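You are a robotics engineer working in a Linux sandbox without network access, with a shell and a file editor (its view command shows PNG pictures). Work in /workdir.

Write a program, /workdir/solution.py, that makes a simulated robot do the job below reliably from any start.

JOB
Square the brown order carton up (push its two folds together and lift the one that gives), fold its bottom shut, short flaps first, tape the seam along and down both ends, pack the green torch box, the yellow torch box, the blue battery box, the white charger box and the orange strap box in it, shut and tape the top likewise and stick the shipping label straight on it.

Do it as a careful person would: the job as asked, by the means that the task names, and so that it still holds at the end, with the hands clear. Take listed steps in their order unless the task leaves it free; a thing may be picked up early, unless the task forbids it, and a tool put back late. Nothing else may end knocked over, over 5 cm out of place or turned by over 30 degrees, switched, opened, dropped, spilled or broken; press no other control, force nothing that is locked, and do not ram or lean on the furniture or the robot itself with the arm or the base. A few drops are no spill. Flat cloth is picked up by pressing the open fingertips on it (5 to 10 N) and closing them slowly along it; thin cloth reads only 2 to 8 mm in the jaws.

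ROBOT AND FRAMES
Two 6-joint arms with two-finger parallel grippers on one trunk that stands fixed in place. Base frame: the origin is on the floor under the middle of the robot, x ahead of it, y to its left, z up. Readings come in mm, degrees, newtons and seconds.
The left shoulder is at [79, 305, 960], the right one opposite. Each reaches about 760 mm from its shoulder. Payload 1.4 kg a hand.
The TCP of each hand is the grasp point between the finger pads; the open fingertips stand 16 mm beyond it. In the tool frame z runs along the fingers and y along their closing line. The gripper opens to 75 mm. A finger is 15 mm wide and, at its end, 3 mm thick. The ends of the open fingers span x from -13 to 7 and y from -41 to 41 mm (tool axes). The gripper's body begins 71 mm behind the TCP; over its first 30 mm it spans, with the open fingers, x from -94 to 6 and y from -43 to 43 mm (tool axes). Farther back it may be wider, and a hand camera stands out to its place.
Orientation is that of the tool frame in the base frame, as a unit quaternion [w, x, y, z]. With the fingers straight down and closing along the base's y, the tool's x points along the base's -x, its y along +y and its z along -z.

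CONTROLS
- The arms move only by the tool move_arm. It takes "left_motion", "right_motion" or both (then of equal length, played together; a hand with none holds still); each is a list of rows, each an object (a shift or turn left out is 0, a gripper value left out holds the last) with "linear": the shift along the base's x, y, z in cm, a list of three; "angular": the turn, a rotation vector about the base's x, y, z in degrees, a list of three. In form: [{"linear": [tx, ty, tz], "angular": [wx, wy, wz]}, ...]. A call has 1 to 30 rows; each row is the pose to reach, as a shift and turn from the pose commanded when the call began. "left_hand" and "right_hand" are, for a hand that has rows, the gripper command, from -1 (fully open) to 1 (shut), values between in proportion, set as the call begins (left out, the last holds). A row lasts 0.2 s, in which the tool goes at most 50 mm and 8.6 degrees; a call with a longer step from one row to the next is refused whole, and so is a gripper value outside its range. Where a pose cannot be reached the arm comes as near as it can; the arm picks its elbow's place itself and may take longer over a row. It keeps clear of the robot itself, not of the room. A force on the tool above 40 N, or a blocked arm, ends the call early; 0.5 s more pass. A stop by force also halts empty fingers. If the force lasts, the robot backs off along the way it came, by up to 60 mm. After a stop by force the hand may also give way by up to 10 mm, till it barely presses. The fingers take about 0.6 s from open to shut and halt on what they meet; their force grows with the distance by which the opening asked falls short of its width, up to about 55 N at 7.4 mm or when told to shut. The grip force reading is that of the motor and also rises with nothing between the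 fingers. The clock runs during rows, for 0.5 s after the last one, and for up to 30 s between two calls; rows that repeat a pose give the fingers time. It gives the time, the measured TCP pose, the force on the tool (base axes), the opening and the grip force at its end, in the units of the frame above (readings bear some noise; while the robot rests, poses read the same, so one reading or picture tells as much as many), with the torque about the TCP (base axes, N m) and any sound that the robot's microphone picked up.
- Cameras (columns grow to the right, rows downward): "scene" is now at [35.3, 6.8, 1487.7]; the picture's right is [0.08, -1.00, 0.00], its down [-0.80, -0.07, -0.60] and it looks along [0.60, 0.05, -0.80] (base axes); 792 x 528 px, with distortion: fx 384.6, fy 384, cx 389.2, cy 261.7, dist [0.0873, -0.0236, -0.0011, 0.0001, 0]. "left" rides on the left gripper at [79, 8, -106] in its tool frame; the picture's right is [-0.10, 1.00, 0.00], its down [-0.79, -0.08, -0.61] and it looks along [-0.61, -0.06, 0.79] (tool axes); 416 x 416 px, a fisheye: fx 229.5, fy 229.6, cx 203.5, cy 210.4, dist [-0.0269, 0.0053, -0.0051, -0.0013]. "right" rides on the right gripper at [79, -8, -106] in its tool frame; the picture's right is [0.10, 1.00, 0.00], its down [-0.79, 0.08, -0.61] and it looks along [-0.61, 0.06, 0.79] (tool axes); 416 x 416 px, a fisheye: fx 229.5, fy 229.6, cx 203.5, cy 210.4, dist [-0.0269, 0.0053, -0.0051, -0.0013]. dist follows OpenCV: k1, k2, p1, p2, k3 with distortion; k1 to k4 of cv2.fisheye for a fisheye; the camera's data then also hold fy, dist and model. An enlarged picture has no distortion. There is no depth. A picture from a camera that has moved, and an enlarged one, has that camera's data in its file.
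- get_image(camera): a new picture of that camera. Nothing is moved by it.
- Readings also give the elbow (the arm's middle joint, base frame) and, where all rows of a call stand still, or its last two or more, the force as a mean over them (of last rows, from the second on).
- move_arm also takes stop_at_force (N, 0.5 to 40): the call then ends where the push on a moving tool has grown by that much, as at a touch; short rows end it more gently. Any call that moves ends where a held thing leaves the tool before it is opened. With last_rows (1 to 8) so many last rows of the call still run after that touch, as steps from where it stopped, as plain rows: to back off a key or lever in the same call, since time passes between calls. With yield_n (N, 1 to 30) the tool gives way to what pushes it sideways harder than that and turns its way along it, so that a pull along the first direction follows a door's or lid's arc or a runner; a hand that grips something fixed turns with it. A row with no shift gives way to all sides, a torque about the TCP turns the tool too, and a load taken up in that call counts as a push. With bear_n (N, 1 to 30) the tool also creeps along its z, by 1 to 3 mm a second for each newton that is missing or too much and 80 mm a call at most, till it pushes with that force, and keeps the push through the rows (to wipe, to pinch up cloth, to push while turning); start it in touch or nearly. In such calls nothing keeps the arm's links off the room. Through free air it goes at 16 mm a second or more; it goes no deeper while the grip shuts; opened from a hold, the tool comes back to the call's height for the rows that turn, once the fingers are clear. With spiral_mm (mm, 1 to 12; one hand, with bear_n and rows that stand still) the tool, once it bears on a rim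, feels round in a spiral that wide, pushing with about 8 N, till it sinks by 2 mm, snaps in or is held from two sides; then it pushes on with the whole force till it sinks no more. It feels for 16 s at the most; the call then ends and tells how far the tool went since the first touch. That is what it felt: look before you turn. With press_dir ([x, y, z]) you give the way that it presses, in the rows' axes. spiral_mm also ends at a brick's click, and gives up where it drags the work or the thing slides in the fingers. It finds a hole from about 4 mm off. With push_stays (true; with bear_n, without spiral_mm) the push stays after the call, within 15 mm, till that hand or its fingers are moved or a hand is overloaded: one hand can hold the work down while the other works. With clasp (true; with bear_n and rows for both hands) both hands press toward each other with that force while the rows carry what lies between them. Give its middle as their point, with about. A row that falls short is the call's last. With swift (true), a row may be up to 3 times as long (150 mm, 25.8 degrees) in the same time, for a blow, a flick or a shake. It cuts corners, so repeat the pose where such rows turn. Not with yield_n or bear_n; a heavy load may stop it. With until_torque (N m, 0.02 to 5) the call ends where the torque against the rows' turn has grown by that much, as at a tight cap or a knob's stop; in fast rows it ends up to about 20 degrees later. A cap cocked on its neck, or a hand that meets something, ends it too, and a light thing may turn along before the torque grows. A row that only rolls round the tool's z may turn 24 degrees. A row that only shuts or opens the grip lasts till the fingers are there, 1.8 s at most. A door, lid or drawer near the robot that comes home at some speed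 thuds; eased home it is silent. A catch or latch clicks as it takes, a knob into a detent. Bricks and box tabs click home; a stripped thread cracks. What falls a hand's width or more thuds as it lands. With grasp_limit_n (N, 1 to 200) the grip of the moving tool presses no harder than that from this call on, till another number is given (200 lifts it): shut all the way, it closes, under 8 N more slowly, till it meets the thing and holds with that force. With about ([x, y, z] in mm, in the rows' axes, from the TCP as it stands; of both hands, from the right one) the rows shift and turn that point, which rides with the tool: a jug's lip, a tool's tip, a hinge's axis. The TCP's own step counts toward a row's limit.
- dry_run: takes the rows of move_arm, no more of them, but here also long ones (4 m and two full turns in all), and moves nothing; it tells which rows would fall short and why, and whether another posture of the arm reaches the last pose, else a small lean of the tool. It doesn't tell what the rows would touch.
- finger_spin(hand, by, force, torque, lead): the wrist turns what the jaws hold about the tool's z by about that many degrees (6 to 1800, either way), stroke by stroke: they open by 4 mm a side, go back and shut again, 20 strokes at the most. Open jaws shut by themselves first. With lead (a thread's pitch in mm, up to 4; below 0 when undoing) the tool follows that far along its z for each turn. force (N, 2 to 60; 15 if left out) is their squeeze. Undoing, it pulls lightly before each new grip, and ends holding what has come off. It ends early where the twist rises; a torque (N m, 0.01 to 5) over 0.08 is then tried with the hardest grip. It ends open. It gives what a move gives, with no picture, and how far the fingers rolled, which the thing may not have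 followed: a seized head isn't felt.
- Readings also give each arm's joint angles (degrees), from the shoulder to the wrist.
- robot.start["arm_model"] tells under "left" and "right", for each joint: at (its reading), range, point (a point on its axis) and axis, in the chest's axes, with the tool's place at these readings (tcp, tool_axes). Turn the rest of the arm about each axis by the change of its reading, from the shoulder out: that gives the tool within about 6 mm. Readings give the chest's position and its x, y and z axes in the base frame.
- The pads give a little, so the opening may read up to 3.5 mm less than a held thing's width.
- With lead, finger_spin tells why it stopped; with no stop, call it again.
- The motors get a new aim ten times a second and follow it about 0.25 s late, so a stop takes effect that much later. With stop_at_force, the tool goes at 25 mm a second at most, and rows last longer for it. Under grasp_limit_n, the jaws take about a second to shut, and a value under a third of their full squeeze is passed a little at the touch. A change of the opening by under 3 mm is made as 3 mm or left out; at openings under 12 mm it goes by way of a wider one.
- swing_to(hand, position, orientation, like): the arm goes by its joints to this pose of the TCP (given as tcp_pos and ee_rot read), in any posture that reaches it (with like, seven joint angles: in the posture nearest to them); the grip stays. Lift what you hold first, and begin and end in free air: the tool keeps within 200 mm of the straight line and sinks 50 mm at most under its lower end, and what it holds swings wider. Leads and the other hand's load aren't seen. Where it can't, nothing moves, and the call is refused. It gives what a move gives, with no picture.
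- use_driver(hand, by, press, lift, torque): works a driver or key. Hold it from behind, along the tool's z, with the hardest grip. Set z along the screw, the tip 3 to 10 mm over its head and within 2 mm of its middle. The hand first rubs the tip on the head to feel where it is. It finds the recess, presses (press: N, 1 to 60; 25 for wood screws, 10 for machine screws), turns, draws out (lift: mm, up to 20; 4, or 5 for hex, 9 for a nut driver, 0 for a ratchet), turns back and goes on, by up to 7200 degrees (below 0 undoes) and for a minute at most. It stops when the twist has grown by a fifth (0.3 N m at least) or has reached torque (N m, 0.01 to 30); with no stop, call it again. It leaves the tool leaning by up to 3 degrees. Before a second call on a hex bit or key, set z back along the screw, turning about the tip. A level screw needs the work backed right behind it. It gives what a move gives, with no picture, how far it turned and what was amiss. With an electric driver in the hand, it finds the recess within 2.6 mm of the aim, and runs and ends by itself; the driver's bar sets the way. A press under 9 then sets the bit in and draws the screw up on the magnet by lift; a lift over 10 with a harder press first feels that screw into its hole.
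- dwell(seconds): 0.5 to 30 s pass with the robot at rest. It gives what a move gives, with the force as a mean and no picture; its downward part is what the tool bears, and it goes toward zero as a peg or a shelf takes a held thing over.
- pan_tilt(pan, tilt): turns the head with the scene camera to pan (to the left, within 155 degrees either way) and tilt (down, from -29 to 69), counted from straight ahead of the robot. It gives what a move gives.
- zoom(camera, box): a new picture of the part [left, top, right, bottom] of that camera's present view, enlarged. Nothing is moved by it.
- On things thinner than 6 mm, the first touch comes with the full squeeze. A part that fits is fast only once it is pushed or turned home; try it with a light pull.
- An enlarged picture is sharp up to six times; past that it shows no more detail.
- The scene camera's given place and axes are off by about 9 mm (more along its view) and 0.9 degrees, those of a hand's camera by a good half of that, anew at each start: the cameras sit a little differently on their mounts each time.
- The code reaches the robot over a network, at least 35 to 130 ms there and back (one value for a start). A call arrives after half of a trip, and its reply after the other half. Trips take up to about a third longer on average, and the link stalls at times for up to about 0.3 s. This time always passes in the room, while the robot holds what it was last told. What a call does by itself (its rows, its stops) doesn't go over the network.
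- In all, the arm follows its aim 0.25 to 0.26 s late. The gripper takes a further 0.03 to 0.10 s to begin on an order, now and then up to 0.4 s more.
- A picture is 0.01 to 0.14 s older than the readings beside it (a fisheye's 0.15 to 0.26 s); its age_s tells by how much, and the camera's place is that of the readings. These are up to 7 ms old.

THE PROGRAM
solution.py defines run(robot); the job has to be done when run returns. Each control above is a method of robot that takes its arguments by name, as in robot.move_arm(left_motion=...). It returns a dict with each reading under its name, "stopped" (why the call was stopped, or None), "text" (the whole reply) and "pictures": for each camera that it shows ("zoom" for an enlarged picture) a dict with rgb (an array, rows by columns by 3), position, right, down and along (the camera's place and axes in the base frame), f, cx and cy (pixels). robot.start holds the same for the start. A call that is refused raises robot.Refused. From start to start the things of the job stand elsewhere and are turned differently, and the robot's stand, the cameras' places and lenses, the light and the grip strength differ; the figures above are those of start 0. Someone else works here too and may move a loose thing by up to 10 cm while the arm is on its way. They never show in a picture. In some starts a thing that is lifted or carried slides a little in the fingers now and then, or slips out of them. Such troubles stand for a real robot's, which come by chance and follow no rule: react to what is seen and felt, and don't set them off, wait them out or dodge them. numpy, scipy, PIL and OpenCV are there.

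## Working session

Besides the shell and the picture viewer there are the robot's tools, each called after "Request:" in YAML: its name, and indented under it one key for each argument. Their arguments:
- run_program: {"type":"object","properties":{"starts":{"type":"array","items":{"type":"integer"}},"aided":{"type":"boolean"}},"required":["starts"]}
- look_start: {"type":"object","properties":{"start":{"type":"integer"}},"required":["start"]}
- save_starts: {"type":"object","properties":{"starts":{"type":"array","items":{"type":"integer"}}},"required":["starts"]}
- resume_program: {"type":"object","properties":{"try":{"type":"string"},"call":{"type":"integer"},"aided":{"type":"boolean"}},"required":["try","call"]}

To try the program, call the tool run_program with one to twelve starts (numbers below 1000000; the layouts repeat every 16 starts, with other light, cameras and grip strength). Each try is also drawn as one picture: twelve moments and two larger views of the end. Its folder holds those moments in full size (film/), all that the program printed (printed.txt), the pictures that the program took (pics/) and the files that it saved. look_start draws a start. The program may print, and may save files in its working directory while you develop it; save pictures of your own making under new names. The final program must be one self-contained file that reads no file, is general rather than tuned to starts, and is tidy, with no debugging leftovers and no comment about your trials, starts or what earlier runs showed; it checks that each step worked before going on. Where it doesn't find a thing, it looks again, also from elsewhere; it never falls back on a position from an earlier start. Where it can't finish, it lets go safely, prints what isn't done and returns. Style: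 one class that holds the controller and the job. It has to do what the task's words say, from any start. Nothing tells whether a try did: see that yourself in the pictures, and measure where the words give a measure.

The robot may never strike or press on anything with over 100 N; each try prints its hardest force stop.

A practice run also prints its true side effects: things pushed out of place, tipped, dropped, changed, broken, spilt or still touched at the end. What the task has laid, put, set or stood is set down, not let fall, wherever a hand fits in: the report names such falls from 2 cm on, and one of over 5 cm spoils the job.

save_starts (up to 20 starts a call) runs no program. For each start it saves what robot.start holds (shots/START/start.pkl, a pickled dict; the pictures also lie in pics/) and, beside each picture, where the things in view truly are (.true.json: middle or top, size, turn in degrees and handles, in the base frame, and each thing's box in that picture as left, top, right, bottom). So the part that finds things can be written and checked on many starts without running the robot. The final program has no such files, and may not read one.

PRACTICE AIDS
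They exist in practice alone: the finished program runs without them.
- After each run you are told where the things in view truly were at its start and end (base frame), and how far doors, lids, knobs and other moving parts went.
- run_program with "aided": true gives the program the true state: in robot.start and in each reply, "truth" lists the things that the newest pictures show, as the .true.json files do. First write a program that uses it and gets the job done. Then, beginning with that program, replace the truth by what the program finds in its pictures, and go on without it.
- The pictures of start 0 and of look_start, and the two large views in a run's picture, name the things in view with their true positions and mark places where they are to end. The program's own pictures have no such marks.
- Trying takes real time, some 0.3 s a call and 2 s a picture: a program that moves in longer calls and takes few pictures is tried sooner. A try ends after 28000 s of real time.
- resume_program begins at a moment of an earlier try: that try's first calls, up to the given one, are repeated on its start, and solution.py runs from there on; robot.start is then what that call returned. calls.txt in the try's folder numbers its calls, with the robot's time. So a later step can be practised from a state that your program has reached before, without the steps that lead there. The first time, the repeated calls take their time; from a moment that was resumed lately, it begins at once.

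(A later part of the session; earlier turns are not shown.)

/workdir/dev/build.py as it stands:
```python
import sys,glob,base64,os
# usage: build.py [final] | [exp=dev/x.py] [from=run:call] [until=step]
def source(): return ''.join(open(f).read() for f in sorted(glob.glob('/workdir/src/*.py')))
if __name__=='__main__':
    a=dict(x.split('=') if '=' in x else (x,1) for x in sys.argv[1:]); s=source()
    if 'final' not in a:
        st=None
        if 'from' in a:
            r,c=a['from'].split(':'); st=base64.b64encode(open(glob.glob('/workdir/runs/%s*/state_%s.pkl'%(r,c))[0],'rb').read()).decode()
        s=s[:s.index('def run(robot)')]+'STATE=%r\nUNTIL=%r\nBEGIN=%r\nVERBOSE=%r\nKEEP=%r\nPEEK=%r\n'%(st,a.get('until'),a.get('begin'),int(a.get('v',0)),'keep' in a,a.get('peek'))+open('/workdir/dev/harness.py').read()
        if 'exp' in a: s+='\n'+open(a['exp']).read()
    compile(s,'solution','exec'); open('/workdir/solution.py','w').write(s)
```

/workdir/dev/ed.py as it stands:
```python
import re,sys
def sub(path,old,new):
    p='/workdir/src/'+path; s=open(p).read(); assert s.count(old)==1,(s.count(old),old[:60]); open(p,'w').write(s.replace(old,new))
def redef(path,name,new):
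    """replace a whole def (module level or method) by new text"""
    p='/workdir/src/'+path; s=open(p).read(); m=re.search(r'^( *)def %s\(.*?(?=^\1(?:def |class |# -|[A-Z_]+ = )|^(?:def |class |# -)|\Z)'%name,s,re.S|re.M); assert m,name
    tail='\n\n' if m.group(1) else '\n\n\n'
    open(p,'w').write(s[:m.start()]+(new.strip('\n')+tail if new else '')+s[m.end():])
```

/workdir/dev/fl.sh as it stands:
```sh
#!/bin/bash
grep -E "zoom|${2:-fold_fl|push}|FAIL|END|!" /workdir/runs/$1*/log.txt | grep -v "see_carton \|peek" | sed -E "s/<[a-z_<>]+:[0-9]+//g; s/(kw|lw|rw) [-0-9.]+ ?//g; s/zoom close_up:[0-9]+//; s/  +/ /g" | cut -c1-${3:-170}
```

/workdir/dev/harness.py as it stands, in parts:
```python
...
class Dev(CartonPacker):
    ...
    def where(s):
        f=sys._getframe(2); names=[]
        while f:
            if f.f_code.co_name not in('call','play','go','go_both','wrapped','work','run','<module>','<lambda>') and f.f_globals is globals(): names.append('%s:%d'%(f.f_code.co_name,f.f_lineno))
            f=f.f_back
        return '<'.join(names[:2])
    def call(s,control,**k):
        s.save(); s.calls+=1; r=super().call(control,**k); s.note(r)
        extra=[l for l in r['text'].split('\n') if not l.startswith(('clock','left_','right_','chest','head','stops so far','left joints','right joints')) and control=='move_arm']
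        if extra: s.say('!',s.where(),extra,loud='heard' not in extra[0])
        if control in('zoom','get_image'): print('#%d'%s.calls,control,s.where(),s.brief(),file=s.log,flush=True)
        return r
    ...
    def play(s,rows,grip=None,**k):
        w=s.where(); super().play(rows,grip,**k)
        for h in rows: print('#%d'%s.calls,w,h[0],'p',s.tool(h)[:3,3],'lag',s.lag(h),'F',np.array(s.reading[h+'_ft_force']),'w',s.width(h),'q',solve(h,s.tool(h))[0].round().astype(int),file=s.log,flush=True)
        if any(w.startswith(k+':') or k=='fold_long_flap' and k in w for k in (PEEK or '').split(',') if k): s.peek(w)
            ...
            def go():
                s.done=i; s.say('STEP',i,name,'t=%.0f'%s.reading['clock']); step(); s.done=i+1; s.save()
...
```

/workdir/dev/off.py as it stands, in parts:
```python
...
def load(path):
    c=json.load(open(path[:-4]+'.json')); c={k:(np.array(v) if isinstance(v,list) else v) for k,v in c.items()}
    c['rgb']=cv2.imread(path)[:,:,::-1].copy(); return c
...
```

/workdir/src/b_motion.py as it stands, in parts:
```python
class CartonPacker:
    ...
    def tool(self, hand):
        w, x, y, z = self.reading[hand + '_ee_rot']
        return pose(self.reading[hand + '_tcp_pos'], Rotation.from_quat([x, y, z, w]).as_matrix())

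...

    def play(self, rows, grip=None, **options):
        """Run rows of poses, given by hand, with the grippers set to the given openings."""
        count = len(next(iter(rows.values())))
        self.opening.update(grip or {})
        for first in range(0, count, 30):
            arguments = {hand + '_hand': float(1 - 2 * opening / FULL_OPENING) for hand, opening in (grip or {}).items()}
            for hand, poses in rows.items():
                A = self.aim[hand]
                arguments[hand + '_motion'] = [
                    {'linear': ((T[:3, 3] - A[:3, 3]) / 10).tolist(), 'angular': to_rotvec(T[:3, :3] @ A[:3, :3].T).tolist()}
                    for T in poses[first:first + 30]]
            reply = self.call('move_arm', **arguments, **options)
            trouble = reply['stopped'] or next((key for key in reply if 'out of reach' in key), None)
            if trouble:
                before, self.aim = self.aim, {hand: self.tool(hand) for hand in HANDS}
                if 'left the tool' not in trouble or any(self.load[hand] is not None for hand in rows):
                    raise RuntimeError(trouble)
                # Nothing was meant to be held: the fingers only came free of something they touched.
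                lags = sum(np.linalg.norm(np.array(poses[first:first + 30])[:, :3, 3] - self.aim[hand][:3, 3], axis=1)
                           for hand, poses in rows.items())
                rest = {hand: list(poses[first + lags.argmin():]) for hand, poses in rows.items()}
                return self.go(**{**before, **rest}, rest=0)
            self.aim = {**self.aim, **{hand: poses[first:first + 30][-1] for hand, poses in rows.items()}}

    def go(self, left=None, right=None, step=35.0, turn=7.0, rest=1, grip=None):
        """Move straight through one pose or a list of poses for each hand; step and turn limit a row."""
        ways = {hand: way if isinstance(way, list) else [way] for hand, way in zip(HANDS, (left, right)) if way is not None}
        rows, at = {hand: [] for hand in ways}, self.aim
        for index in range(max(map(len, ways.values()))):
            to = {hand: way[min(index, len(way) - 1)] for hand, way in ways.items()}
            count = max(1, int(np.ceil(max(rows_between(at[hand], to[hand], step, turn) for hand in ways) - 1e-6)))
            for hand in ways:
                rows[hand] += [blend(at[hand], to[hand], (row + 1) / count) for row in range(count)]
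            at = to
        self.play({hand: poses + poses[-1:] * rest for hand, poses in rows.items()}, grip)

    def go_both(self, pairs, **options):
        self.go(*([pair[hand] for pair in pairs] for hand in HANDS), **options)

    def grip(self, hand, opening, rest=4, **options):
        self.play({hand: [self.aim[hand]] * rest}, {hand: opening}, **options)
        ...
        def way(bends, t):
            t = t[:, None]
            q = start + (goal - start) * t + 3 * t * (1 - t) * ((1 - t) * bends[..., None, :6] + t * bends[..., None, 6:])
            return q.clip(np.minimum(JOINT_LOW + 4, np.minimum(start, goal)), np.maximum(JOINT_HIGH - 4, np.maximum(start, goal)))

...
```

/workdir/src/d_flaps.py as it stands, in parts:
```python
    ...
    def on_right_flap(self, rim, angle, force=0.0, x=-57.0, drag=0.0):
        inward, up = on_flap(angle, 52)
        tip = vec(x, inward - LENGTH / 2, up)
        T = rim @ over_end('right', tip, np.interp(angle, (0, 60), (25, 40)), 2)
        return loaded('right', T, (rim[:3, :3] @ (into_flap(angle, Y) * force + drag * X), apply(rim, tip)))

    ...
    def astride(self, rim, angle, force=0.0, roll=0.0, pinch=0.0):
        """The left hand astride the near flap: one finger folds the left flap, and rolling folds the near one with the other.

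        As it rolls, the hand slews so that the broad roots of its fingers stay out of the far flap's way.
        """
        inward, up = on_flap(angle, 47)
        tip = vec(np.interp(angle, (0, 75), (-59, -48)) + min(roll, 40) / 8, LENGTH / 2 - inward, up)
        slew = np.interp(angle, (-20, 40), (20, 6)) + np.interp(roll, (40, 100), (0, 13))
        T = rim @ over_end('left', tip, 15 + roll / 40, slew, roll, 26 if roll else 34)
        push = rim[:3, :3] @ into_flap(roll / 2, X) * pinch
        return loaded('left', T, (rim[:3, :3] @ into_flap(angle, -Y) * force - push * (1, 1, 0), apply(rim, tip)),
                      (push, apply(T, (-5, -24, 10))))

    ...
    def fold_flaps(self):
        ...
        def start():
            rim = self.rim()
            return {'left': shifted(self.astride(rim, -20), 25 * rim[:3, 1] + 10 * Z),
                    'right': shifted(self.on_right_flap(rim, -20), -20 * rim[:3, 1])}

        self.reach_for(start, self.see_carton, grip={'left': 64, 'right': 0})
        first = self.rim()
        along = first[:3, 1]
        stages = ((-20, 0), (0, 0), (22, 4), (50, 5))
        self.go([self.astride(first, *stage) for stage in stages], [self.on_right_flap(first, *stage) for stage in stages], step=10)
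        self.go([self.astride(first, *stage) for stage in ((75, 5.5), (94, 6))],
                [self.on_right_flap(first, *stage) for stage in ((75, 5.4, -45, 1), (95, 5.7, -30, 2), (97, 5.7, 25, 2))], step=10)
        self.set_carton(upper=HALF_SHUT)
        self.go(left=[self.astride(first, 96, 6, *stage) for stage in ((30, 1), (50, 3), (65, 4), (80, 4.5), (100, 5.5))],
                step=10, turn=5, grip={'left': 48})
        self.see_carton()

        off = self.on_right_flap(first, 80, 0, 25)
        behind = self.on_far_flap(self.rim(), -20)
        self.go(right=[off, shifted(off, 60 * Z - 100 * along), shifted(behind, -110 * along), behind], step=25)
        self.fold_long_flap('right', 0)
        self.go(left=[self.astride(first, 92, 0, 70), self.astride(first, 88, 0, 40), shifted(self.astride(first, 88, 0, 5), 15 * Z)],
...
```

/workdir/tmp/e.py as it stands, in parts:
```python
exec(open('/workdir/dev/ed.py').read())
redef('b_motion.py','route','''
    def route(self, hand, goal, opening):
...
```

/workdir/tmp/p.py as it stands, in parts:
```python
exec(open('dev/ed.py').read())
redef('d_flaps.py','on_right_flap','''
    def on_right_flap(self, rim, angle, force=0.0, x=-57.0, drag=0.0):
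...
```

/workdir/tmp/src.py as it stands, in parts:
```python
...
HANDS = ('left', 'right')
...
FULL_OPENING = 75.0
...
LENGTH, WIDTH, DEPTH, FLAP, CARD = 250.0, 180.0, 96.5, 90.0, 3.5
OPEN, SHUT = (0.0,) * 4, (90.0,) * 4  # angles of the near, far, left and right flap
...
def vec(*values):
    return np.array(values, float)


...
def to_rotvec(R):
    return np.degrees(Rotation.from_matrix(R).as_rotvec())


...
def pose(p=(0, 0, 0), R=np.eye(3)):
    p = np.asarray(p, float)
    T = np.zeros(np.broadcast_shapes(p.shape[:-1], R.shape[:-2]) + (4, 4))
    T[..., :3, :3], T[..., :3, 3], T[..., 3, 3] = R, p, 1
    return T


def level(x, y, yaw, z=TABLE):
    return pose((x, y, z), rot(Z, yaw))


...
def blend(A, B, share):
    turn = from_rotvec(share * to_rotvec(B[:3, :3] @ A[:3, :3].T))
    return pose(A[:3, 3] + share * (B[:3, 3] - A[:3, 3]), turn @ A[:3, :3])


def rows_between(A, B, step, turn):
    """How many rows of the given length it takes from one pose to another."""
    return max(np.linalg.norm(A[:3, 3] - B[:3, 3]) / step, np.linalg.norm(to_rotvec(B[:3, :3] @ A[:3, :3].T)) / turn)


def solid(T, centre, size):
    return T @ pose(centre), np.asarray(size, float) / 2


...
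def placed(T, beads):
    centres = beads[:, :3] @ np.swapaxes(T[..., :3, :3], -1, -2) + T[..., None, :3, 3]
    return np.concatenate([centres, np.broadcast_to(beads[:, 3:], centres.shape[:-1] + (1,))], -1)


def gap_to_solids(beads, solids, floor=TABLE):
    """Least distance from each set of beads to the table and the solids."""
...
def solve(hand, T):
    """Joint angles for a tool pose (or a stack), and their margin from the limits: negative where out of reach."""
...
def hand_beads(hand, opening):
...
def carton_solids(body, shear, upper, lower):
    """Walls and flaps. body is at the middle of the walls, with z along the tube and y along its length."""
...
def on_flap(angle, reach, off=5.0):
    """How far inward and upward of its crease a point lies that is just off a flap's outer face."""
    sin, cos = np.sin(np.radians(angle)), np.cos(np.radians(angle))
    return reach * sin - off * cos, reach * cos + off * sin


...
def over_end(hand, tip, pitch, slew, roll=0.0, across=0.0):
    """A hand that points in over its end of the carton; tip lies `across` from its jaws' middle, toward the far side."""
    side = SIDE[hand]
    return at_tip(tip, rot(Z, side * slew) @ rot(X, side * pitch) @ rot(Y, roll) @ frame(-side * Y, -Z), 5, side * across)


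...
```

Request:
resume_program:
  try: "087_start9"
  call: 337
  aided: true

```text
start 9: the program ran to its end; ended at 719 s after 87 calls; force stops 0; side effects: od carton back top is still touched; od carton front top is still touched; picture: runs/093_start9/film.png
truly, at the start (base frame, mm): brown order carton middle [399.0, 126.0, 742.0], turned -87.0 degrees; green torch box middle [551.0, 375.0, 776.0], turned -128.0 degrees; brown order carton inside top [357.0, 124.0, 833.0], turned -87.0 degrees; yellow torch box middle [480.0, 431.0, 776.0], turned -128.0 degrees; blue battery box middle [450.0, 521.0, 759.0], turned -128.0 degrees; white charger box middle [385.0, 440.0, 765.0], turned -128.0 degrees; orange strap box middle [363.0, 524.0, 760.0], turned -128.0 degrees; shipping label middle [488.0, -412.0, 823.0], turned -83.0 degrees; brown order carton back bottom flap middle [314.0, -58.0, 752.0], turned to 0.0 degrees (shut 90.0, open 0.0); brown order carton front bottom flap middle [305.0, 122.0, 742.0], turned to 0.0 degrees (shut 90.0, open 0.0); brown order carton back wall middle [407.0, -54.0, 752.0], turned to 178.0 degrees (shut 90.0, open 0.0); brown order carton left bottom flap middle [308.0, 157.0, 749.0], turned to 0.0 degrees (shut 90.0, open 0.0); order board middle [457.0, 449.0, 744.0], turned -128.0 degrees; brown order carton left wall middle [397.0, 161.0, 749.0], turned to 2.0 degrees (shut 90.0, open 0.0); brown order carton back top flap middle [501.0, -49.0, 752.0], turned to 0.0 degrees (shut 90.0, open 0.0); brown order carton left top flap middle [487.0, 165.0, 749.0], turned to 0.0 degrees (shut 90.0, open 0.0)
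truly, at the end (base frame, mm): brown order carton middle [539.0, 4.0, 790.0], turned -89.0 degrees; green torch box middle [510.0, -18.0, 775.0], turned 91.0 degrees; brown order carton inside top [448.0, 2.0, 748.0], turned -89.0 degrees; yellow torch box middle [386.0, -9.0, 775.0], turned 91.0 degrees; blue battery box middle [449.0, -50.0, 758.0], turned 90.0 degrees; white charger box middle [449.0, 42.0, 764.0], turned 90.0 degrees; orange strap box middle [449.0, -52.0, 781.0], turned 92.0 degrees; shipping label middle [488.0, -412.0, 823.0], turned -83.0 degrees; brown order carton left top flap middle [446.0, 82.0, 834.0], turned to 90.0 degrees (shut 90.0, open 0.0); brown order carton front top flap middle [494.0, 3.0, 838.0], turned to 90.3 degrees (shut 90.0, open 0.0); brown order carton left wall middle [445.0, 128.0, 790.0], turned to 89.5 degrees (shut 90.0, open 0.0); brown order carton back top flap middle [401.0, 0.0, 838.0], turned to 90.3 degrees (shut 90.0, open 0.0); brown order carton right top flap middle [449.0, -80.0, 834.0], turned to 90.0 degrees (shut 90.0, open 0.0); brown order carton left bottom flap middle [446.0, 82.0, 745.0], turned to 89.7 degrees (shut 90.0, open 0.0); brown order carton back wall middle [356.0, -1.0, 790.0], turned to 90.5 degrees (shut 90.0, open 0.0); brown order carton front bottom flap middle [494.0, 3.0, 742.0], turned to 90.0 degrees (shut 90.0, open 0.0)
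truly, parts that move: brown order carton back bottom flap turns from 90 (shut) to 0 (open) degrees: 0 at the start, 0 to 90 on the way, 90 at the end; brown order carton front bottom flap turns from 90 (shut) to 0 (open) degrees: 0 at the start, 0 to 90 on the way, 90 at the end; brown order carton back wall turns from 90 (shut) to 0 (open) degrees: 178 at the start, 90.4 to 178 on the way, 90.5 at the end; brown order carton left bottom flap turns from 90 (shut) to 0 (open) degrees: 0 at the start, 0 to 89.7 on the way, 89.7 at the end; brown order carton left wall turns from 90 (shut) to 0 (open) degrees: 2 at the start, 2 to 89.6 on the way, 89.5 at the end; brown order carton back top flap turns from 90 (shut) to 0 (open) degrees: 0 at the start, -1.6 to 90.3 on the way, 90.3 at the end; brown order carton left top flap turns from 90 (shut) to 0 (open) degrees: 0 at the start, 0 to 90 on the way, 90 at the end; brown order carton front top flap turns from 90 (shut) to 0 (open) degrees: -3.2 at the start, -3.2 to 90.3 on the way, 90.3 at the end
 4 (left hand): the held thing left the tool; the commanded pose is now the measured one']
#354 ! fold_flaps:1243<main:1686 ['stopped in row 3 (left hand): the held thing left the tool; the commanded pose is now the measured one']
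#355 ! fold_flaps:1243<main:1686 ['stopped in row 3 (left hand): the held thing left the tool; the commanded pose is now the measured one']
#356 ! fold_flaps:1243<main:1686 ['stopped in row 3 (left hand): the held thing left the tool; the commanded pose is now the measured one']
#357 ! fold_flaps:1243<main:1686 ['stopped in row 3 (left hand): the held thing left the tool; the commanded pose is now the measured one']
#358 ! fold_flaps:1243<main:1686 ['stopped in row 3 (left hand): the held thing left the tool; the commanded pose is now the measured one']
#359 ! fold_flaps:1243<main:1686 ['stopped in row 3 (left hand): the held thing left the tool; the commanded pose is now the measured one']
#360 ! fold_flaps:1243<main:1686 ['stopped in row 3 (left hand): the held thing left the tool; the commanded pose is now the measured one']
#361 ! fold_flaps:1243<main:1686 ['stopped in row 3 (left hand): the held thing left the tool; the commanded pose is now the measured one']
#362 ! fold_flaps:1243<main:1686 ['stopped in row 3 (left hand): the held thing left the tool; the commanded pose is now the measured one']
#363 ! fold_flaps:1243<main:1686 ['stopped in row 3 (left hand): the held thing left the tool; the commanded pose is now the measured one']
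#364 ! fold_flaps:1243<main:1686 ['stopped in row 3 (left hand): the held thing left the tool; the commanded pose is now the measured one']
#365 ! fold_flaps:1243<main:1686 ['stopped in row 3 (left hand): the held thing left the tool; the commanded pose is now the measured one']
#366 ! fold_flaps:1243<main:1686 ['stopped in row 3 (left hand): the held thing left the tool; the commanded pose is now the measured one']
#367 ! fold_flaps:1243<main:1686 ['stopped in row 3 (left hand): the held thing left the tool; the commanded pose is now the measured one']
#368 ! fold_flaps:1243<main:1686 ['stopped in row 3 (left hand): the held thing left the tool; the commanded pose is now the measured one']
#369 ! fold_flaps:1243<main:1686 ['stopped in row 3 (left hand): the held thing left the tool; the commanded pose is now the measured one']
#370 ! fold_flaps:1243<main:1686 ['stopped in row 3 (left hand): the held thing left the tool; the commanded pose is now the measured one']
#422 END step 13 t=715 cpu=4
```

```bash
cd /workdir; dev/fl.sh 093
```

```text
#340 (([534.0, 5.0, 790.0], -89.0, 90), 'ktf -1.6 lbf 89.7 ltf 0 rbf 89.7 rtf -0 ')
#341 fold_flaps:1233 l p [349.6 102.4 881.9] lag [ -6.6 -0.5 -13.1] F [-1.9 2.9 4.6] w 64.3 q [ 10 12 145 -24 22 -39]
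#341 fold_flaps:1233 r p [ 390.8 -102.8 885.8] lag [-8.9 9.6 -4.7] F [-0.5 -4.4 3.3] w 0.0 q [ 16 16 116 27 42 -63]
#343 fold_flaps:1234 l p [361.6 91.8 844. ] lag [-17.5 6.9 -22.9] F [-0.5 0.4 5.3] w 64.3 q [ 12 22 146 -39 26 -35]
#343 fold_flaps:1234 r p [485.6 -86.9 850.4] lag [-11.5 -8.3 -22.4] F [-2.4 -0.3 3.4] w 0.0 q [ 16 37 93 29 45 -65]
#345 fold_flaps:1237 l p [394.6 87. 859.9] lag [ -0.7 13.7 -40.6] F [-6. 0.4 8.2] w 48.2 q [ 8 34 136 -46 31 63]
#347 (([535.0, 5.0, 790.0], -89.0, 90), 'ktf 52.7 ftf -3.2 ltf 89.9 rbf 89.7 rtf 88 ')
#348 ! fold_flaps:1243 ['stopped in row 17 (left hand): the held thing left the tool; the commanded pose is now the measured one']
#349 ! fold_flaps:1243 ['stopped in row 5 (left hand): the held thing left the tool; the commanded pose is now the measured one']
#350 ! fold_flaps:1243 ['stopped in row 5 (left hand): the held thing left the tool; the commanded pose is now the measured one']
#351 ! fold_flaps:1243 ['stopped in row 5 (left hand): the held thing left the tool; the commanded pose is now the measured one']
#352 ! fold_flaps:1243 ['stopped in row 3 (left hand): the held thing left the tool; the commanded pose is now the measured one']
#353 ! fold_flaps:1243 ['stopped in row 4 (left hand): the held thing left the tool; the commanded pose is now the measured one']
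#354 ! fold_flaps:1243 ['stopped in row 3 (left hand): the held thing left the tool; the commanded pose is now the measured one']
#355 ! fold_flaps:1243 ['stopped in row 3 (left hand): the held thing left the tool; the commanded pose is now the measured one']
#356 ! fold_flaps:1243 ['stopped in row 3 (left hand): the held thing left the tool; the commanded pose is now the measured one']
#357 ! fold_flaps:1243 ['stopped in row 3 (left hand): the held thing left the tool; the commanded pose is now the measured one']
#358 ! fold_flaps:1243 ['stopped in row 3 (left hand): the held thing left the tool; the commanded pose is now the measured one']
#359 ! fold_flaps:1243 ['stopped in row 3 (left hand): the held thing left the tool; the commanded pose is now the measured one']
#360 ! fold_flaps:1243 ['stopped in row 3 (left hand): the held thing left the tool; the commanded pose is now the measured one']
#361 ! fold_flaps:1243 ['stopped in row 3 (left hand): the held thing left the tool; the commanded pose is now the measured one']
#362 ! fold_flaps:1243 ['stopped in row 3 (left hand): the held thing left the tool; the commanded pose is now the measured one']
#363 ! fold_flaps:1243 ['stopped in row 3 (left hand): the held thing left the tool; the commanded pose is now the measured one']
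#364 ! fold_flaps:1243 ['stopped in row 3 (left hand): the held thing left the tool; the commanded pose is now the measured one']
#365 ! fold_flaps:1243 ['stopped in row 3 (left hand): the held thing left the tool; the commanded pose is now the measured one']
#366 ! fold_flaps:1243 ['stopped in row 3 (left hand): the held thing left the tool; the commanded pose is now the measured one']
#367 ! fold_flaps:1243 ['stopped in row 3 (left hand): the held thing left the tool; the commanded pose is now the measured one']
#368 ! fold_flaps:1243 ['stopped in row 3 (left hand): the held thing left the tool; the commanded pose is now the measured one']
#369 ! fold_flaps:1243 ['stopped in row 3 (left hand): the held thing left the tool; the commanded pose is now the measured one']
#370 ! fold_flaps:1243 ['stopped in row 3 (left hand): the held thing left the tool; the commanded pose is now the measured one']
#371 fold_flaps:1243 l p [402.7 91.1 859.6] lag [ -9.3 9.2 -39.9] F [-5.5 2.1 10.2] w 47.5 q [ 8 34 136 -45 33 67]
#371 fold_flaps:1243 r p [569.1 -58.5 916.4] lag [-1.5 0.8 -2. ] F [-0.9 -0.1 0.7] w 0.0 q [ 13 46 72 23 33 -46]
#372 fold_flaps:1243 l p [402.7 91.1 859.6] lag [ -9.3 9.2 -39.9] F [-5.5 2.1 10.2] w 47.5 q [ 8 34 136 -45 33 67]
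#372 fold_flaps:1243 r p [569.1 -58.5 916.4] lag [-1.5 0.8 -2. ] F [-0.9 -0.1 0.7] w 0.0 q [ 13 46 72 23 33 -46]
#373 fold_flaps:1243 l p [402.7 91.1 859.6] lag [ -9.3 9.2 -39.9] F [-5.5 2.1 10.2] w 47.5 q [ 8 34 136 -45 33 67]
#373 fold_flaps:1243 r p [569.1 -58.5 916.4] lag [-1.5 0.8 -2. ] F [-0.9 -0.1 0.7] w 0.0 q [ 13 46 72 23 33 -46]
#374 fold_flaps:1243 l p [402.7 91.1 859.6] lag [ -9.3 9.2 -39.9] F [-5.5 2.1 10.2] w 47.5 q [ 8 34 136 -45 33 67]
#374 fold_flaps:1243 r p [569.1 -58.5 916.4] lag [-1.5 0.8 -2. ] F [-0.9 -0.1 0.7] w 0.0 q [ 13 46 72 23 33 -46]
#375 fold_flaps:1243 l p [402.7 91.1 859.6] lag [ -9.3 9.2 -39.9] F [-5.5 2.1 10.2] w 47.5 q [ 8 34 136 -45 33 67]
#375 fold_flaps:1243 r p [569.1 -58.5 916.4] lag [-1.5 0.8 -2. ] F [-0.9 -0.1 0.7] w 0.0 q [ 13 46 72 23 33 -46]
#376 fold_flaps:1243 l p [402.7 91.1 859.6] lag [ -9.3 9.2 -39.9] F [-5.5 2.1 10.2] w 47.5 q [ 8 34 136 -45 33 67]
#376 fold_flaps:1243 r p [569.1 -58.5 916.4] lag [-1.5 0.8 -2. ] F [-0.9 -0.1 0.7] w 0.0 q [ 13 46 72 23 33 -46]
#377 fold_flaps:1243 l p [402.7 91.1 859.6] lag [ -9.3 9.2 -39.9] F [-5.5 2.1 10.2] w 47.5 q [ 8 34 136 -45 33 67]
#377 fold_flaps:1243 r p [569.1 -58.5 916.4] lag [-1.5 0.8 -2. ] F [-0.9 -0.1 0.7] w 0.0 q [ 13 46 72 23 33 -46]
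#378 fold_flaps:1243 l p [402.7 91.1 859.6] lag [ -9.3 9.2 -39.9] F [-5.5 2.1 10.2] w 47.5 q [ 8 34 136 -45 33 67]
#378 fold_flaps:1243 r p [569.1 -58.5 916.4] lag [-1.5 0.8 -2. ] F [-0.9 -0.1 0.7] w 0.0 q [ 13 46 72 23 33 -46]
#379 fold_flaps:1243 l p [402.7 91.1 859.6] lag [ -9.3 9.2 -39.9] F [-5.5 2.1 10.2] w 47.5 q [ 8 34 136 -45 33 67]
#379 fold_flaps:1243 r p [569.1 -58.5 916.4] lag [-1.5 0.8 -2. ] F [-0.9 -0.1 0.7] w 0.0 q [ 13 46 72 23 33 -46]
#380 fold_flaps:1243 l p [402.7 91.1 859.6] lag [ -9.3 9.2 -39.9] F [-5.5 2.1 10.2] w 47.5 q [ 8 34 136 -45 33 67]
#380 fold_flaps:1243 r p [569.1 -58.5 916.4] lag [-1.5 0.8 -2. ] F [-0.9 -0.1 0.7] w 0.0 q [ 13 46 72 23 33 -46]
#381 fold_flaps:1243 l p [402.7 91.1 859.6] lag [ -9.3 9.2 -39.9] F [-5.5 2.1 10.2] w 47.5 q [ 8 34 136 -45 33 67]
#381 fold_flaps:1243 r p [569.1 -58.5 916.4] lag [-1.5 0.8 -2. ] F [-0.9 -0.1 0.7] w 0.0 q [ 13 46 72 23 33 -46]
#382 fold_flaps:1243 l p [402.7 91.1 859.6] lag [ -9.3 9.2 -39.9] F [-5.5 2.1 10.2] w 47.5 q [ 8 34 136 -45 33 67]
#382 fold_flaps:1243 r p [569.1 -58.5 916.4] lag [-1.5 0.8 -2. ] F [-0.9 -0.1 0.7] w 0.0 q [ 13 46 72 23 33 -46]
#383 fold_flaps:1243 l p [402.7 91.1 859.6] lag [ -9.3 9.2 -39.9] F [-5.5 2.1 10.2] w 47.5 q [ 8 34 136 -45 33 67]
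#383 fold_flaps:1243 r p [569.1 -58.5 916.4] lag [-1.5 0.8 -2. ] F [-0.9 -0.1 0.7] w 0.0 q [ 13 46 72 23 33 -46]
#384 fold_flaps:1243 l p [402.7 91.1 859.6] lag [ -9.3 9.2 -39.9] F [-5.5 2.1 10.2] w 47.5 q [ 8 34 136 -45 33 67]
#384 fold_flaps:1243 r p [569.1 -58.5 916.4] lag [-1.5 0.8 -2. ] F [-0.9 -0.1 0.7] w 0.0 q [ 13 46 72 23 33 -46]
#385 fold_flaps:1243 l p [402.7 91.1 859.6] lag [ -9.3 9.2 -39.9] F [-5.5 2.1 10.2] w 47.5 q [ 8 34 136 -45 33 67]
#385 fold_flaps:1243 r p [569.1 -58.5 916.4] lag [-1.5 0.8 -2. ] F [-0.9 -0.1 0.7] w 0.0 q [ 13 46 72 23 33 -46]
#386 fold_flaps:1243 l p [402.7 91.1 859.6] lag [ -9.3 9.2 -39.9] F [-5.5 2.1 10.2] w 47.5 q [ 8 34 136 -45 33 67]
#386 fold_flaps:1243 r p [569.1 -58.5 916.4] lag [-1.5 0.8 -2. ] F [-0.9 -0.1 0.7] w 0.0 q [ 13 46 72 23 33 -46]
#387 fold_flaps:1243 l p [402.7 91.1 859.6] lag [ -9.3 9.2 -39.9] F [-5.5 2.1 10.2] w 47.5 q [ 8 34 136 -45 33 67]
#387 fold_flaps:1243 r p [569.1 -58.5 916.4] lag [-1.5 0.8 -2. ] F [-0.9 -0.1 0.7] w 0.0 q [ 13 46 72 23 33 -46]
#388 fold_flaps:1243 l p [402.7 91.1 859.6] lag [ -9.3 9.2 -39.9] F [-5.5 2.1 10.2] w 47.5 q [ 8 34 136 -45 33 67]
#388 fold_flaps:1243 r p [569.1 -58.5 916.4] lag [-1.5 0.8 -2. ] F [-0.9 -0.1 0.7] w 0.0 q [ 13 46 72 23 33 -46]
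#389 fold_flaps:1243 l p [402.7 91.1 859.6] lag [ -9.3 9.2 -39.9] F [-5.5 2.1 10.2] w 47.5 q [ 8 34 136 -45 33 67]
#389 fold_flaps:1243 r p [569.1 -58.5 916.4] lag [-1.5 0.8 -2. ] F [-0.9 -0.1 0.7] w 0.0 q [ 13 46 72 23 33 -46]
#390 fold_flaps:1243 l p [402.7 91.1 859.6] lag [ -9.3 9.2 -39.9] F [-5.5 2.1 10.2] w 47.5 q [ 8 34 136 -45 33 67]
#390 fold_flaps:1243 r p [569.1 -58.5 916.4] lag [-1.5 0.8 -2. ] F [-0.9 -0.1 0.7] w 0.0 q [ 13 46 72 23 33 -46]
#391 fold_flaps:1243 l p [402.7 91.1 859.6] lag [ -9.3 9.2 -39.9] F [-5.5 2.1 10.2] w 47.5 q [ 8 34 136 -45 33 67]
#391 fold_flaps:1243 r p [569.1 -58.5 916.4] lag [-1.5 0.8 -2. ] F [-0.9 -0.1 0.7] w 0.0 q [ 13 46 72 23 33 -46]
#392 fold_flaps:1243 l p [402.7 91.1 859.6] lag [ -9.3 9.2 -39.9] F [-5.5 2.1 10.2] w 47.5 q [ 8 34 136 -45 33 67]
#392 fold_flaps:1243 r p [569.1 -58.5 916.4] lag [-1.5 0.8 -2. ] F [-0.9 -0.1 0.7] w 0.0 q [ 13 46 72 23 33 -46]
#393 fold_flaps:1243 l p [402.7 91.1 859.6] lag [ -9.3 9.2 -39.9] F [-5.5 2.1 10.2] w 47.5 q [ 8 34 136 -45 33 67]
#393 fold_flaps:1243 r p [569.1 -58.5 916.4] lag [-1.5 0.8 -2. ] F [-0.9 -0.1 0.7] w 0.0 q [ 13 46 72 23 33 -46]
#394 fold_flaps:1243 r p [569.1 -58.5 916.4] lag [-1.5 0.8 -2. ] F [-0.9 -0.1 0.7] w 0.0 q [ 13 46 72 23 33 -46]
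#396 push:1192 r p [509.8 -58.1 909.9] lag [-33.3 7.7 -8.2] F [ 5.9 -1.7 0.6] w 0.0 q [ 16 39 80 34 37 -52]
#397 (([539.0, 4.0, 790.0], -89.0, 90), 'ktf 55.6 ftf 28.9 lbf 89.7 ltf 89.8 rtf 88.1 ')
#398 push:1192 r p [497.1 -55.3 902.7] lag [-42.5 -1.5 -26.3] F [ 3.4 -2.1 3.8] w 0.0 q [ 20 38 76 43 48 -61]
#399 (([539.0, 4.0, 790.0], -89.0, 90), 'ktf 55.6 ftf 40.6 lbf 89.7 ltf 89.8 rtf 88.1 ')
#400 push:1192 r p [483.4 -54. 887.6] lag [-37.9 -3.7 -24.9] F [ 3.1 -1.9 3.7] w 0.0 q [ 21 39 78 44 50 -62]
#401 (([539.0, 4.0, 790.0], -89.0, 90), 'ktf 55.6 ftf 58.7 lbf 89.7 ltf 89.8 rtf 88.1 ')
#402 push:1192 r p [469.9 -50.3 865.5] lag [-20.7 -9.6 -24. ] F [0.7 0. 4.3] w 0.0 q [ 22 38 84 39 49 -62]
#403 (([539.0, 4.0, 790.0], -89.0, 90), 'ktf 55.6 ftf 80.4 ltf 89.8 rbf 89.7 rtf 89.2 ')
#404 push:1192 r p [469.7 -52.5 851.7] lag [-22.5 -21.4 -39.6] F [1.5 0.8 8.4] w 0.0 q [ 22 40 85 38 50 -62]
#405 (([539.0, 4.0, 790.0], -89.0, 90), 'ktf 55.6 ftf 90.3 ltf 90 rbf 89.7 rtf 90 ')
#406 fold_flaps:1245 l p [371.4 91.2 864.4] lag [-2.2 -1.3 6.4] F [ 1.4 -0.5 0.1] w 56.6 q [ 11 20 143 -38 25 -25]
#408 fold_flaps:1247 l p [393.6 71.8 919.2] lag [-1.4 -1.7 4.4] F [-4.1 -0.1 0. ] w 56.4 q [ 19 14 114 23 40 -52]
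#410 fold_flaps:1248 l p [399.6 70.6 917.6] lag [-1. -0.6 4. ] F [-0.7 0.7 0.1] w 39.6 q [ 20 15 112 24 41 -53]
#412 push:1192 l p [432.9 72.8 898.2] lag [23.1 8.6 4.7] F [-4.8 -1.6 0.7] w 39.8 q [ 19 22 105 26 44 -56]
#413 (([539.0, 4.0, 790.0], -89.0, 90), 'ktf 50.1 fbf 90 ftf 90.3 ltf 90 rbf 89.7 rtf 90 ')
#414 push:1192 l p [446.6 72.2 872.9] lag [ 4.8 10.7 -12.1] F [-2. -1. 4.7] w 39.6 q [ 18 29 101 26 44 -57]
#415 (([539.0, 4.0, 790.0], -89.0, 90), 'ktf 72.6 fbf 90 ftf 90.3 ltf 90 rbf 89.7 rtf 90 ')
#416 push:1192 l p [453.3 74.1 850.6] lag [-24.5 21.7 -36.9] F [-0.3 0.4 9.1] w 39.6 q [ 18 31 102 22 45 -57]
#417 (([539.0, 4.0, 790.0], -89.0, 90), 'ktf 90.3 ftf 90.3 lbf 89.7 ltf 90 rbf 89.7 rtf 90 ')
#418 fold_flaps:1250 l p [452. 75.4 849.2] lag [-45.5 34.6 -56.1] F [-0.2 -0.5 14.7] w 39.6 q [ 18 32 102 23 45 -57]
#420 fold_flaps:1252 r p [ 473.6 -105.9 927.6] lag [ 2.2 -0.4 3.6] F [ 3.2 1.1 -0.2] w 0.0 q [ 15 33 78 57 47 -71]
#422 (([539.0, 4.0, 790.0], -89.0, 90), 'ktf 90.3 fbf 90 ftf 90.3 lbf 89.7 ltf 90 rtf 90')
#422 END step 13 t=715 cpu=4
```

```bash
cd /workdir; cat > tmp/t9.py <<'E'
exec(open('dev/off.py').read())
rim=level(445,0,1,838)
def flap(which,angle):
    up=[0,0,0,0]; up[which]=angle
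    return carton_solids(rim@pose(-Z*DEPTH/2),90,up,SHUT)[1+3*which]
op,na=48,56
for r in (48,41):
  for pitch in (17.5,15):
    for slew in (11,15,19):
      for x in (-48,-43,-38):
        tip=vec(x,LENGTH/2-r,0)
        T=rim@over_end('left',tip,pitch,slew,100,op/2+2)
        B=placed(T,hand_beads('left',op)); q,m=solve('left',T)
        far=[gap_to_solids(B,[flap(1,a)],0) for a in range(0,91,5)]
        hb=hand_beads('left',op)
        inner=B[(hb[:,1]>op/2-1)&(hb[:,2]>-60)]; outer=B[(hb[:,1]<-op/2+1)&(hb[:,2]>-60)]
        print(r,pitch,slew,x,'far %.0f'%min(far),'inner-near %.0f outer-near %.0f'%(gap_to_solids(inner,[flap(0,na)],0),gap_to_solids(outer,[flap(0,na)],0)),'wall %.0f'%gap_to_solids(B,[solid(rim,(0,125,-50),(180,4,92))],0))
E
python3 tmp/t9.py
```

```text
48 17.5 11 -48 far 8 inner-near 3 outer-near -6 wall -1
48 17.5 11 -43 far 5 inner-near 6 outer-near -3 wall -1
48 17.5 11 -38 far 2 inner-near 9 outer-near -5 wall -1
48 17.5 15 -48 far 13 inner-near 1 outer-near -6 wall -1
48 17.5 15 -43 far 9 inner-near 4 outer-near -3 wall -1
48 17.5 15 -38 far 4 inner-near 7 outer-near -6 wall -1
48 17.5 19 -48 far 16 inner-near -1 outer-near -5 wall -0
48 17.5 19 -43 far 11 inner-near 2 outer-near -4 wall -0
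48 17.5 19 -38 far 7 inner-near 5 outer-near -6 wall -0
48 15 11 -48 far 9 inner-near 5 outer-near -6 wall -3
48 15 11 -43 far 5 inner-near 8 outer-near -3 wall -3
48 15 11 -38 far 2 inner-near 10 outer-near -5 wall -3
48 15 15 -48 far 13 inner-near 3 outer-near -6 wall -2
48 15 15 -43 far 9 inner-near 6 outer-near -4 wall -2
48 15 15 -38 far 4 inner-near 8 outer-near -5 wall -2
48 15 19 -48 far 16 inner-near 1 outer-near -5 wall -2
48 15 19 -43 far 12 inner-near 4 outer-near -5 wall -2
48 15 19 -38 far 8 inner-near 6 outer-near -5 wall -2
41 17.5 11 -48 far 11 inner-near 6 outer-near -6 wall 2
41 17.5 11 -43 far 6 inner-near 8 outer-near -3 wall 2
41 17.5 11 -38 far 2 inner-near 11 outer-near -5 wall 2
41 17.5 15 -48 far 13 inner-near 4 outer-near -6 wall 1
41 17.5 15 -43 far 9 inner-near 6 outer-near -3 wall 1
41 17.5 15 -38 far 5 inner-near 9 outer-near -6 wall 1
41 17.5 19 -48 far 17 inner-near 2 outer-near -5 wall 0
41 17.5 19 -43 far 13 inner-near 5 outer-near -4 wall 0
41 17.5 19 -38 far 9 inner-near 7 outer-near -6 wall 0
41 15 11 -48 far 10 inner-near 7 outer-near -6 wall 1
41 15 11 -43 far 6 inner-near 10 outer-near -3 wall 1
41 15 11 -38 far 2 inner-near 12 outer-near -5 wall 1
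41 15 15 -48 far 14 inner-near 6 outer-near -6 wall 0
41 15 15 -43 far 10 inner-near 8 outer-near -4 wall 0
41 15 15 -38 far 6 inner-near 11 outer-near -5 wall 0
41 15 19 -48 far 18 inner-near 4 outer-near -5 wall -1
41 15 19 -43 far 14 inner-near 6 outer-near -5 wall -1
41 15 19 -38 far 10 inner-near 9 outer-near -5 wall -1
```

```bash
cd /workdir; python3 - <<'E'
import sys; sys.path.insert(0,'dev')
from ed import *
sub('d_flaps.py','''        inward, up = on_flap(angle, 47)
        tip = vec(np.interp(angle, (0, 75), (-59, -48)) + min(roll, 40) / 8, LENGTH / 2 - inward, up)
        slew = np.interp(angle, (-20, 40), (20, 6)) + np.interp(roll, (40, 100), (0, 13))
        T = rim @ over_end('left', tip, 15 + roll / 40, slew, roll, 26 if roll else 34)
''','''        inward, up = on_flap(angle, 42)
        tip = vec(np.interp(angle, (0, 75), (-59, -48)) + min(roll, 40) / 6, LENGTH / 2 - inward, up)
        slew = np.interp(angle, (-20, 40), (20, 6)) + np.interp(roll, (40, 100), (0, 10))
        T = rim @ over_end('left', tip, 15, slew, roll, 26 if roll else 34)
''')
sub('d_flaps.py','''        stages = ((-20, 0), (0, 0), (22, 4), (50, 5))
        self.go([self.astride(first, *stage) for stage in stages], [self.on_right_flap(first, *stage) for stage in stages], step=10)
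        self.go([self.astride(first, *stage) for stage in ((75, 5.5), (94, 6))],
''','''        stages = ((-20, 0), (0, 0), (22, 4), (50, 5))
        self.go([self.astride(first, angle, 1.12 * force) for angle, force in stages],
                [self.on_right_flap(first, *stage) for stage in stages], step=10)
        self.go([self.astride(first, *stage) for stage in ((75, 6.2), (94, 6.7))],
''')
sub('d_flaps.py','self.astride(first, 96, 6, *stage)','self.astride(first, 96, 6.7, *stage)')
redef('b_motion.py','play','''    def play(self, rows, grip=None, **options):
        """Run rows of poses, given by hand, with the grippers set to the given openings."""
        self.opening.update(grip or {})
        for snags in range(8):
            before = self.aim
            trouble, rows = self.send(rows, grip or {}, options)
            if not trouble:
                return
            if 'left the tool' not in trouble or any(self.load[hand] is not None for hand in rows):
                break
            # Nothing was meant to be held: the jaws only came free of something that they touched.
            hand = 'left' if '(left hand)' in trouble else 'right'
            if snags:
                grip = {**(grip or {}), hand: min(self.opening[hand] + 3, FULL_OPENING)}
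                self.opening.update(grip)
            lags = sum(np.linalg.norm(np.array(poses[:30])[:, :3, 3] - self.aim[hand][:3, 3], axis=1) for hand, poses in rows.items())
            rows = self.rows_through({**{hand: [T] for hand, T in before.items()}, **{hand: poses[lags.argmin():] for hand, poses in rows.items()}})
        raise RuntimeError(trouble)

    def send(self, rows, grip, options):
        """Returns what stopped the rows, if anything did, and the rows from that call on."""
        while any(rows.values()):
            arguments = {hand + '_hand': float(1 - 2 * opening / FULL_OPENING) for hand, opening in grip.items()}
            for hand, poses in rows.items():
                A = self.aim[hand]
                arguments[hand + '_motion'] = [
                    {'linear': ((T[:3, 3] - A[:3, 3]) / 10).tolist(), 'angular': to_rotvec(T[:3, :3] @ A[:3, :3].T).tolist()}
                    for T in poses[:30]]
            reply = self.call('move_arm', **arguments, **options)
            trouble = reply['stopped'] or next((key for key in reply if 'out of reach' in key), None)
            if trouble:
                self.aim = {hand: self.tool(hand) for hand in HANDS}
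                return trouble, rows
            self.aim = {**self.aim, **{hand: poses[:30][-1] for hand, poses in rows.items()}}
            rows = {hand: poses[30:] for hand, poses in rows.items()}
        return None, rows

    def rows_through(self, ways, step=35.0, turn=7.0):
        """Rows that lead straight through each hand's list of poses; step and turn limit a row."""
        rows, at = {hand: [] for hand in ways}, self.aim
        for index in range(max(map(len, ways.values()))):
            to = {hand: way[min(index, len(way) - 1)] for hand, way in ways.items()}
            count = max(1, int(np.ceil(max(rows_between(at[hand], to[hand], step, turn) for hand in ways) - 1e-6)))
            for hand in ways:
                rows[hand] += [blend(at[hand], to[hand], (row + 1) / count) for row in range(count)]
            at = to
        return rows
''')
redef('b_motion.py','go','''    def go(self, left=None, right=None, step=35.0, turn=7.0, rest=1, grip=None):
        """Move through one pose or a list of poses for each hand, then rest for some rows."""
        ways = {hand: way if isinstance(way, list) else [way] for hand, way in zip(HANDS, (left, right)) if way is not None}
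        self.play({hand: poses + poses[-1:] * rest for hand, poses in self.rows_through(ways, step, turn).items()}, grip)
''')
E
sed -i "s/not in('call','play','go',/not in('call','send','play','go',/" dev/harness.py
python3 dev/build.py from=087:337 peek=fold_flaps,roll
```

```text
(no output)
```

Request:
resume_program:
  try: "087_start9"
  call: 337
  aided: true

```text
start 9: the program ran to its end; ended at 784 s after 83 calls; force stops 0; side effects: none; picture: runs/094_start9/film.png
truly, at the start (base frame, mm): brown order carton middle [399.0, 126.0, 742.0], turned -87.0 degrees; green torch box middle [551.0, 375.0, 776.0], turned -128.0 degrees; brown order carton inside top [357.0, 124.0, 833.0], turned -87.0 degrees; yellow torch box middle [480.0, 431.0, 776.0], turned -128.0 degrees; blue battery box middle [450.0, 521.0, 759.0], turned -128.0 degrees; white charger box middle [385.0, 440.0, 765.0], turned -128.0 degrees; orange strap box middle [363.0, 524.0, 760.0], turned -128.0 degrees; shipping label middle [488.0, -412.0, 823.0], turned -83.0 degrees; brown order carton back bottom flap middle [314.0, -58.0, 752.0], turned to 0.0 degrees (shut 90.0, open 0.0); brown order carton front bottom flap middle [305.0, 122.0, 742.0], turned to 0.0 degrees (shut 90.0, open 0.0); brown order carton back wall middle [407.0, -54.0, 752.0], turned to 178.0 degrees (shut 90.0, open 0.0); brown order carton left bottom flap middle [308.0, 157.0, 749.0], turned to 0.0 degrees (shut 90.0, open 0.0); order board middle [457.0, 449.0, 744.0], turned -128.0 degrees; brown order carton left wall middle [397.0, 161.0, 749.0], turned to 2.0 degrees (shut 90.0, open 0.0); brown order carton back top flap middle [501.0, -49.0, 752.0], turned to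 0.0 degrees (shut 90.0, open 0.0); brown order carton left top flap middle [487.0, 165.0, 749.0], turned to 0.0 degrees (shut 90.0, open 0.0)
truly, at the end (base frame, mm): brown order carton middle [534.0, 5.0, 790.0], turned -89.0 degrees; green torch box middle [505.0, -17.0, 775.0], turned 91.0 degrees; brown order carton inside top [443.0, 3.0, 748.0], turned -89.0 degrees; yellow torch box middle [381.0, -7.0, 775.0], turned 91.0 degrees; blue battery box middle [443.0, -48.0, 758.0], turned 90.0 degrees; white charger box middle [444.0, 43.0, 764.0], turned 90.0 degrees; orange strap box middle [444.0, -51.0, 781.0], turned 92.0 degrees; shipping label middle [488.0, -412.0, 823.0], turned -83.0 degrees; red tape gun middle [351.0, -421.0, 777.0], turned -86.0 degrees
truly, parts that move: brown order carton back bottom flap turns from 90 (shut) to 0 (open) degrees: 0 at the start, 0 to 90 on the way, 90 at the end; brown order carton front bottom flap turns from 90 (shut) to 0 (open) degrees: 0 at the start, 0 to 90 on the way, 90 at the end; brown order carton back wall turns from 90 (shut) to 0 (open) degrees: 178 at the start, 90.4 to 178 on the way, 90.4 at the end; brown order carton left bottom flap turns from 90 (shut) to 0 (open) degrees: 0 at the start, 0 to 89.7 on the way, 89.7 at the end; brown order carton left wall turns from 90 (shut) to 0 (open) degrees: 2 at the start, 2 to 89.6 on the way, 89.6 at the end; brown order carton back top flap turns from 90 (shut) to 0 (open) degrees: 0 at the start, -1.6 to 90.3 on the way, 90.2 at the end; brown order carton left top flap turns from 90 (shut) to 0 (open) degrees: 0 at the start, 0 to 90 on the way, 89.9 at the end; brown order carton front top flap turns from 90 (shut) to 0 (open) degrees: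 -3.2 at the start, -3.2 to 90.3 on the way, 90.2 at the end
#418 END step 14 t=781 cpu=8
```

```bash
cd /workdir; dev/fl.sh 094 "fold_flaps:12(3|4[0-5])|roll|tape_seam" 150 | awk '!s[$2 $3 $4 $5 $6]++' | head -70
```

```text
#340 (([534.0, 5.0, 790.0], -89.0, 90), 'ktf -1.6 lbf 89.7 ltf 0 rbf 89.7 rtf -0 ')
#384 take_gun:1295 r p [ 332.5 -370. 839.3] lag [10.9 -8.6 9.9] F [-0.3 -0.5 -4.7] w 21.8 q [ -10 10 126 46 83 -105]
#386 travel:747 r p [ 475.4 -251.4 977.9] lag [ 3.5 0.5 38.2] F [ 0.2 1. -3.9] w 21.8 q [ 9 5 157 -75 99 9]
#387 ! roll:1378 ['heard: rip, snap, rip']
#387 roll:1378 r p [ 472.8 -199.9 973. ] lag [ 0.3 33.9 57.6] F [ 0.5 -5. -5.3] w 21.8 q [ 20 8 155 -76 110 10]
#389 ! roll:1378 ['heard: snap, rip, rip']
#389 roll:1378 r p [ 470.4 -175.5 1033.2] lag [ 2.4 4. 34.9] F [ 0.3 -0.5 -4. ] w 21.8 q [ 24 -6 148 -54 111 12]
#391 ! roll:1378 ['heard: rip, rip, rip']
#391 roll:1378 r p [ 452.2 -8.8 1043.9] lag [ -1.6 1.6 -25. ] F [-0.5 -0.9 2.5] w 21.8 q [ 53 17 126 -64 141 -10]
#393 tape_seam:1388 l p [442.2 136.8 901.1] lag [1.3 0.5 4.1] F [ 0.9 -0.4 0. ] w 45.8 q [ 10 26 96 46 43 -72]
#394 travel:747 l p [ 356.5 435.8 1331.1] lag [-1.3 1.9 -0.1] F [-1.5 -0.8 -4.3] w 0.0 q [-24 -10 55 60 90 0]
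#396 ! roll:1378 ['heard: rip']
#396 roll:1378 r p [396.4 259.6 972. ] lag [-2.8 3.1 1.3] F [-1.1 -2.4 1. ] w 21.8 q [ 72 64 67 -51 138 -71]
#398 travel:747 l p [386.2 13.1 883. ] lag [ 0. 0.5 -1.8] F [ 0.6 0. -0.1] w 0.0 q [ 45 19 109 20 110 45]
#399 tape_seam:1392 l p [384.4 14.4 850.8] lag [-26.2 22.8 -32.8] F [-1.4 1.9 7.8] w 0.0 q [ 45 22 113 14 109 45]
#400 roll:1378 r p [393.8 301. 945.2] lag [-1.4 1.8 28.3] F [-0.1 -0.2 -3.5] w 21.8 q [ 74 79 43 -44 139 -71]
#402 roll:1378 r p [394.9 293.2 937.9] lag [ 15.5 -24. 16.1] F [ 0.7 7.6 -4.9] w 21.8 q [ 74 78 48 -46 139 -71]
#404 roll:1378 r p [393.9 293.4 902.9] lag [ 16.8 -23.3 9.2] F [ 0.1 4.6 -2.8] w 21.8 q [ 74 83 45 -49 139 -71]
#406 roll:1378 r p [394. 307.3 908.5] lag [-1.5 3.9 32.5] F [ 1.3 6.6 -7.7] w 21.8 q [ 74 89 32 -42 139 -72]
#408 tape_seam:1397 l p [385.1 13.7 878.1] lag [ 1.2 -0.1 3.2] F [ 0.6 0.3 -0.3] w 6.0 q [ 45 19 110 20 109 45]
#409 travel:747 l p [ 357.2 437.3 1331.1] lag [-2. 0.3 -0.1] F [-0.2 -0.6 -1.1] w 6.0 q [-25 -10 54 60 91 0]
#410 ! roll:1378 ['heard: snap']
#410 roll:1378 r p [ 451.8 -7.5 1076.6] lag [-1.3 1.2 32.5] F [ 1.3 1.1 -2.6] w 21.8 q [ 52 13 124 -58 138 -15]
#414 lay_gun:1304 r p [ 329.4 -371.4 770.8] lag [ 4. 0.4 -2.1] F [-0.3 0.5 1.8] w 21.8 q [ -10 21 133 29 83 -106]
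#416 lay_gun:1308 r p [ 331. -371.8 852.8] lag [2.3 0.7 0.9] F [ 0.3 0.2 -0.8] w 59.8 q [ -10 8 125 49 83 -106]
#418 END step 14 t=781 cpu=8
```

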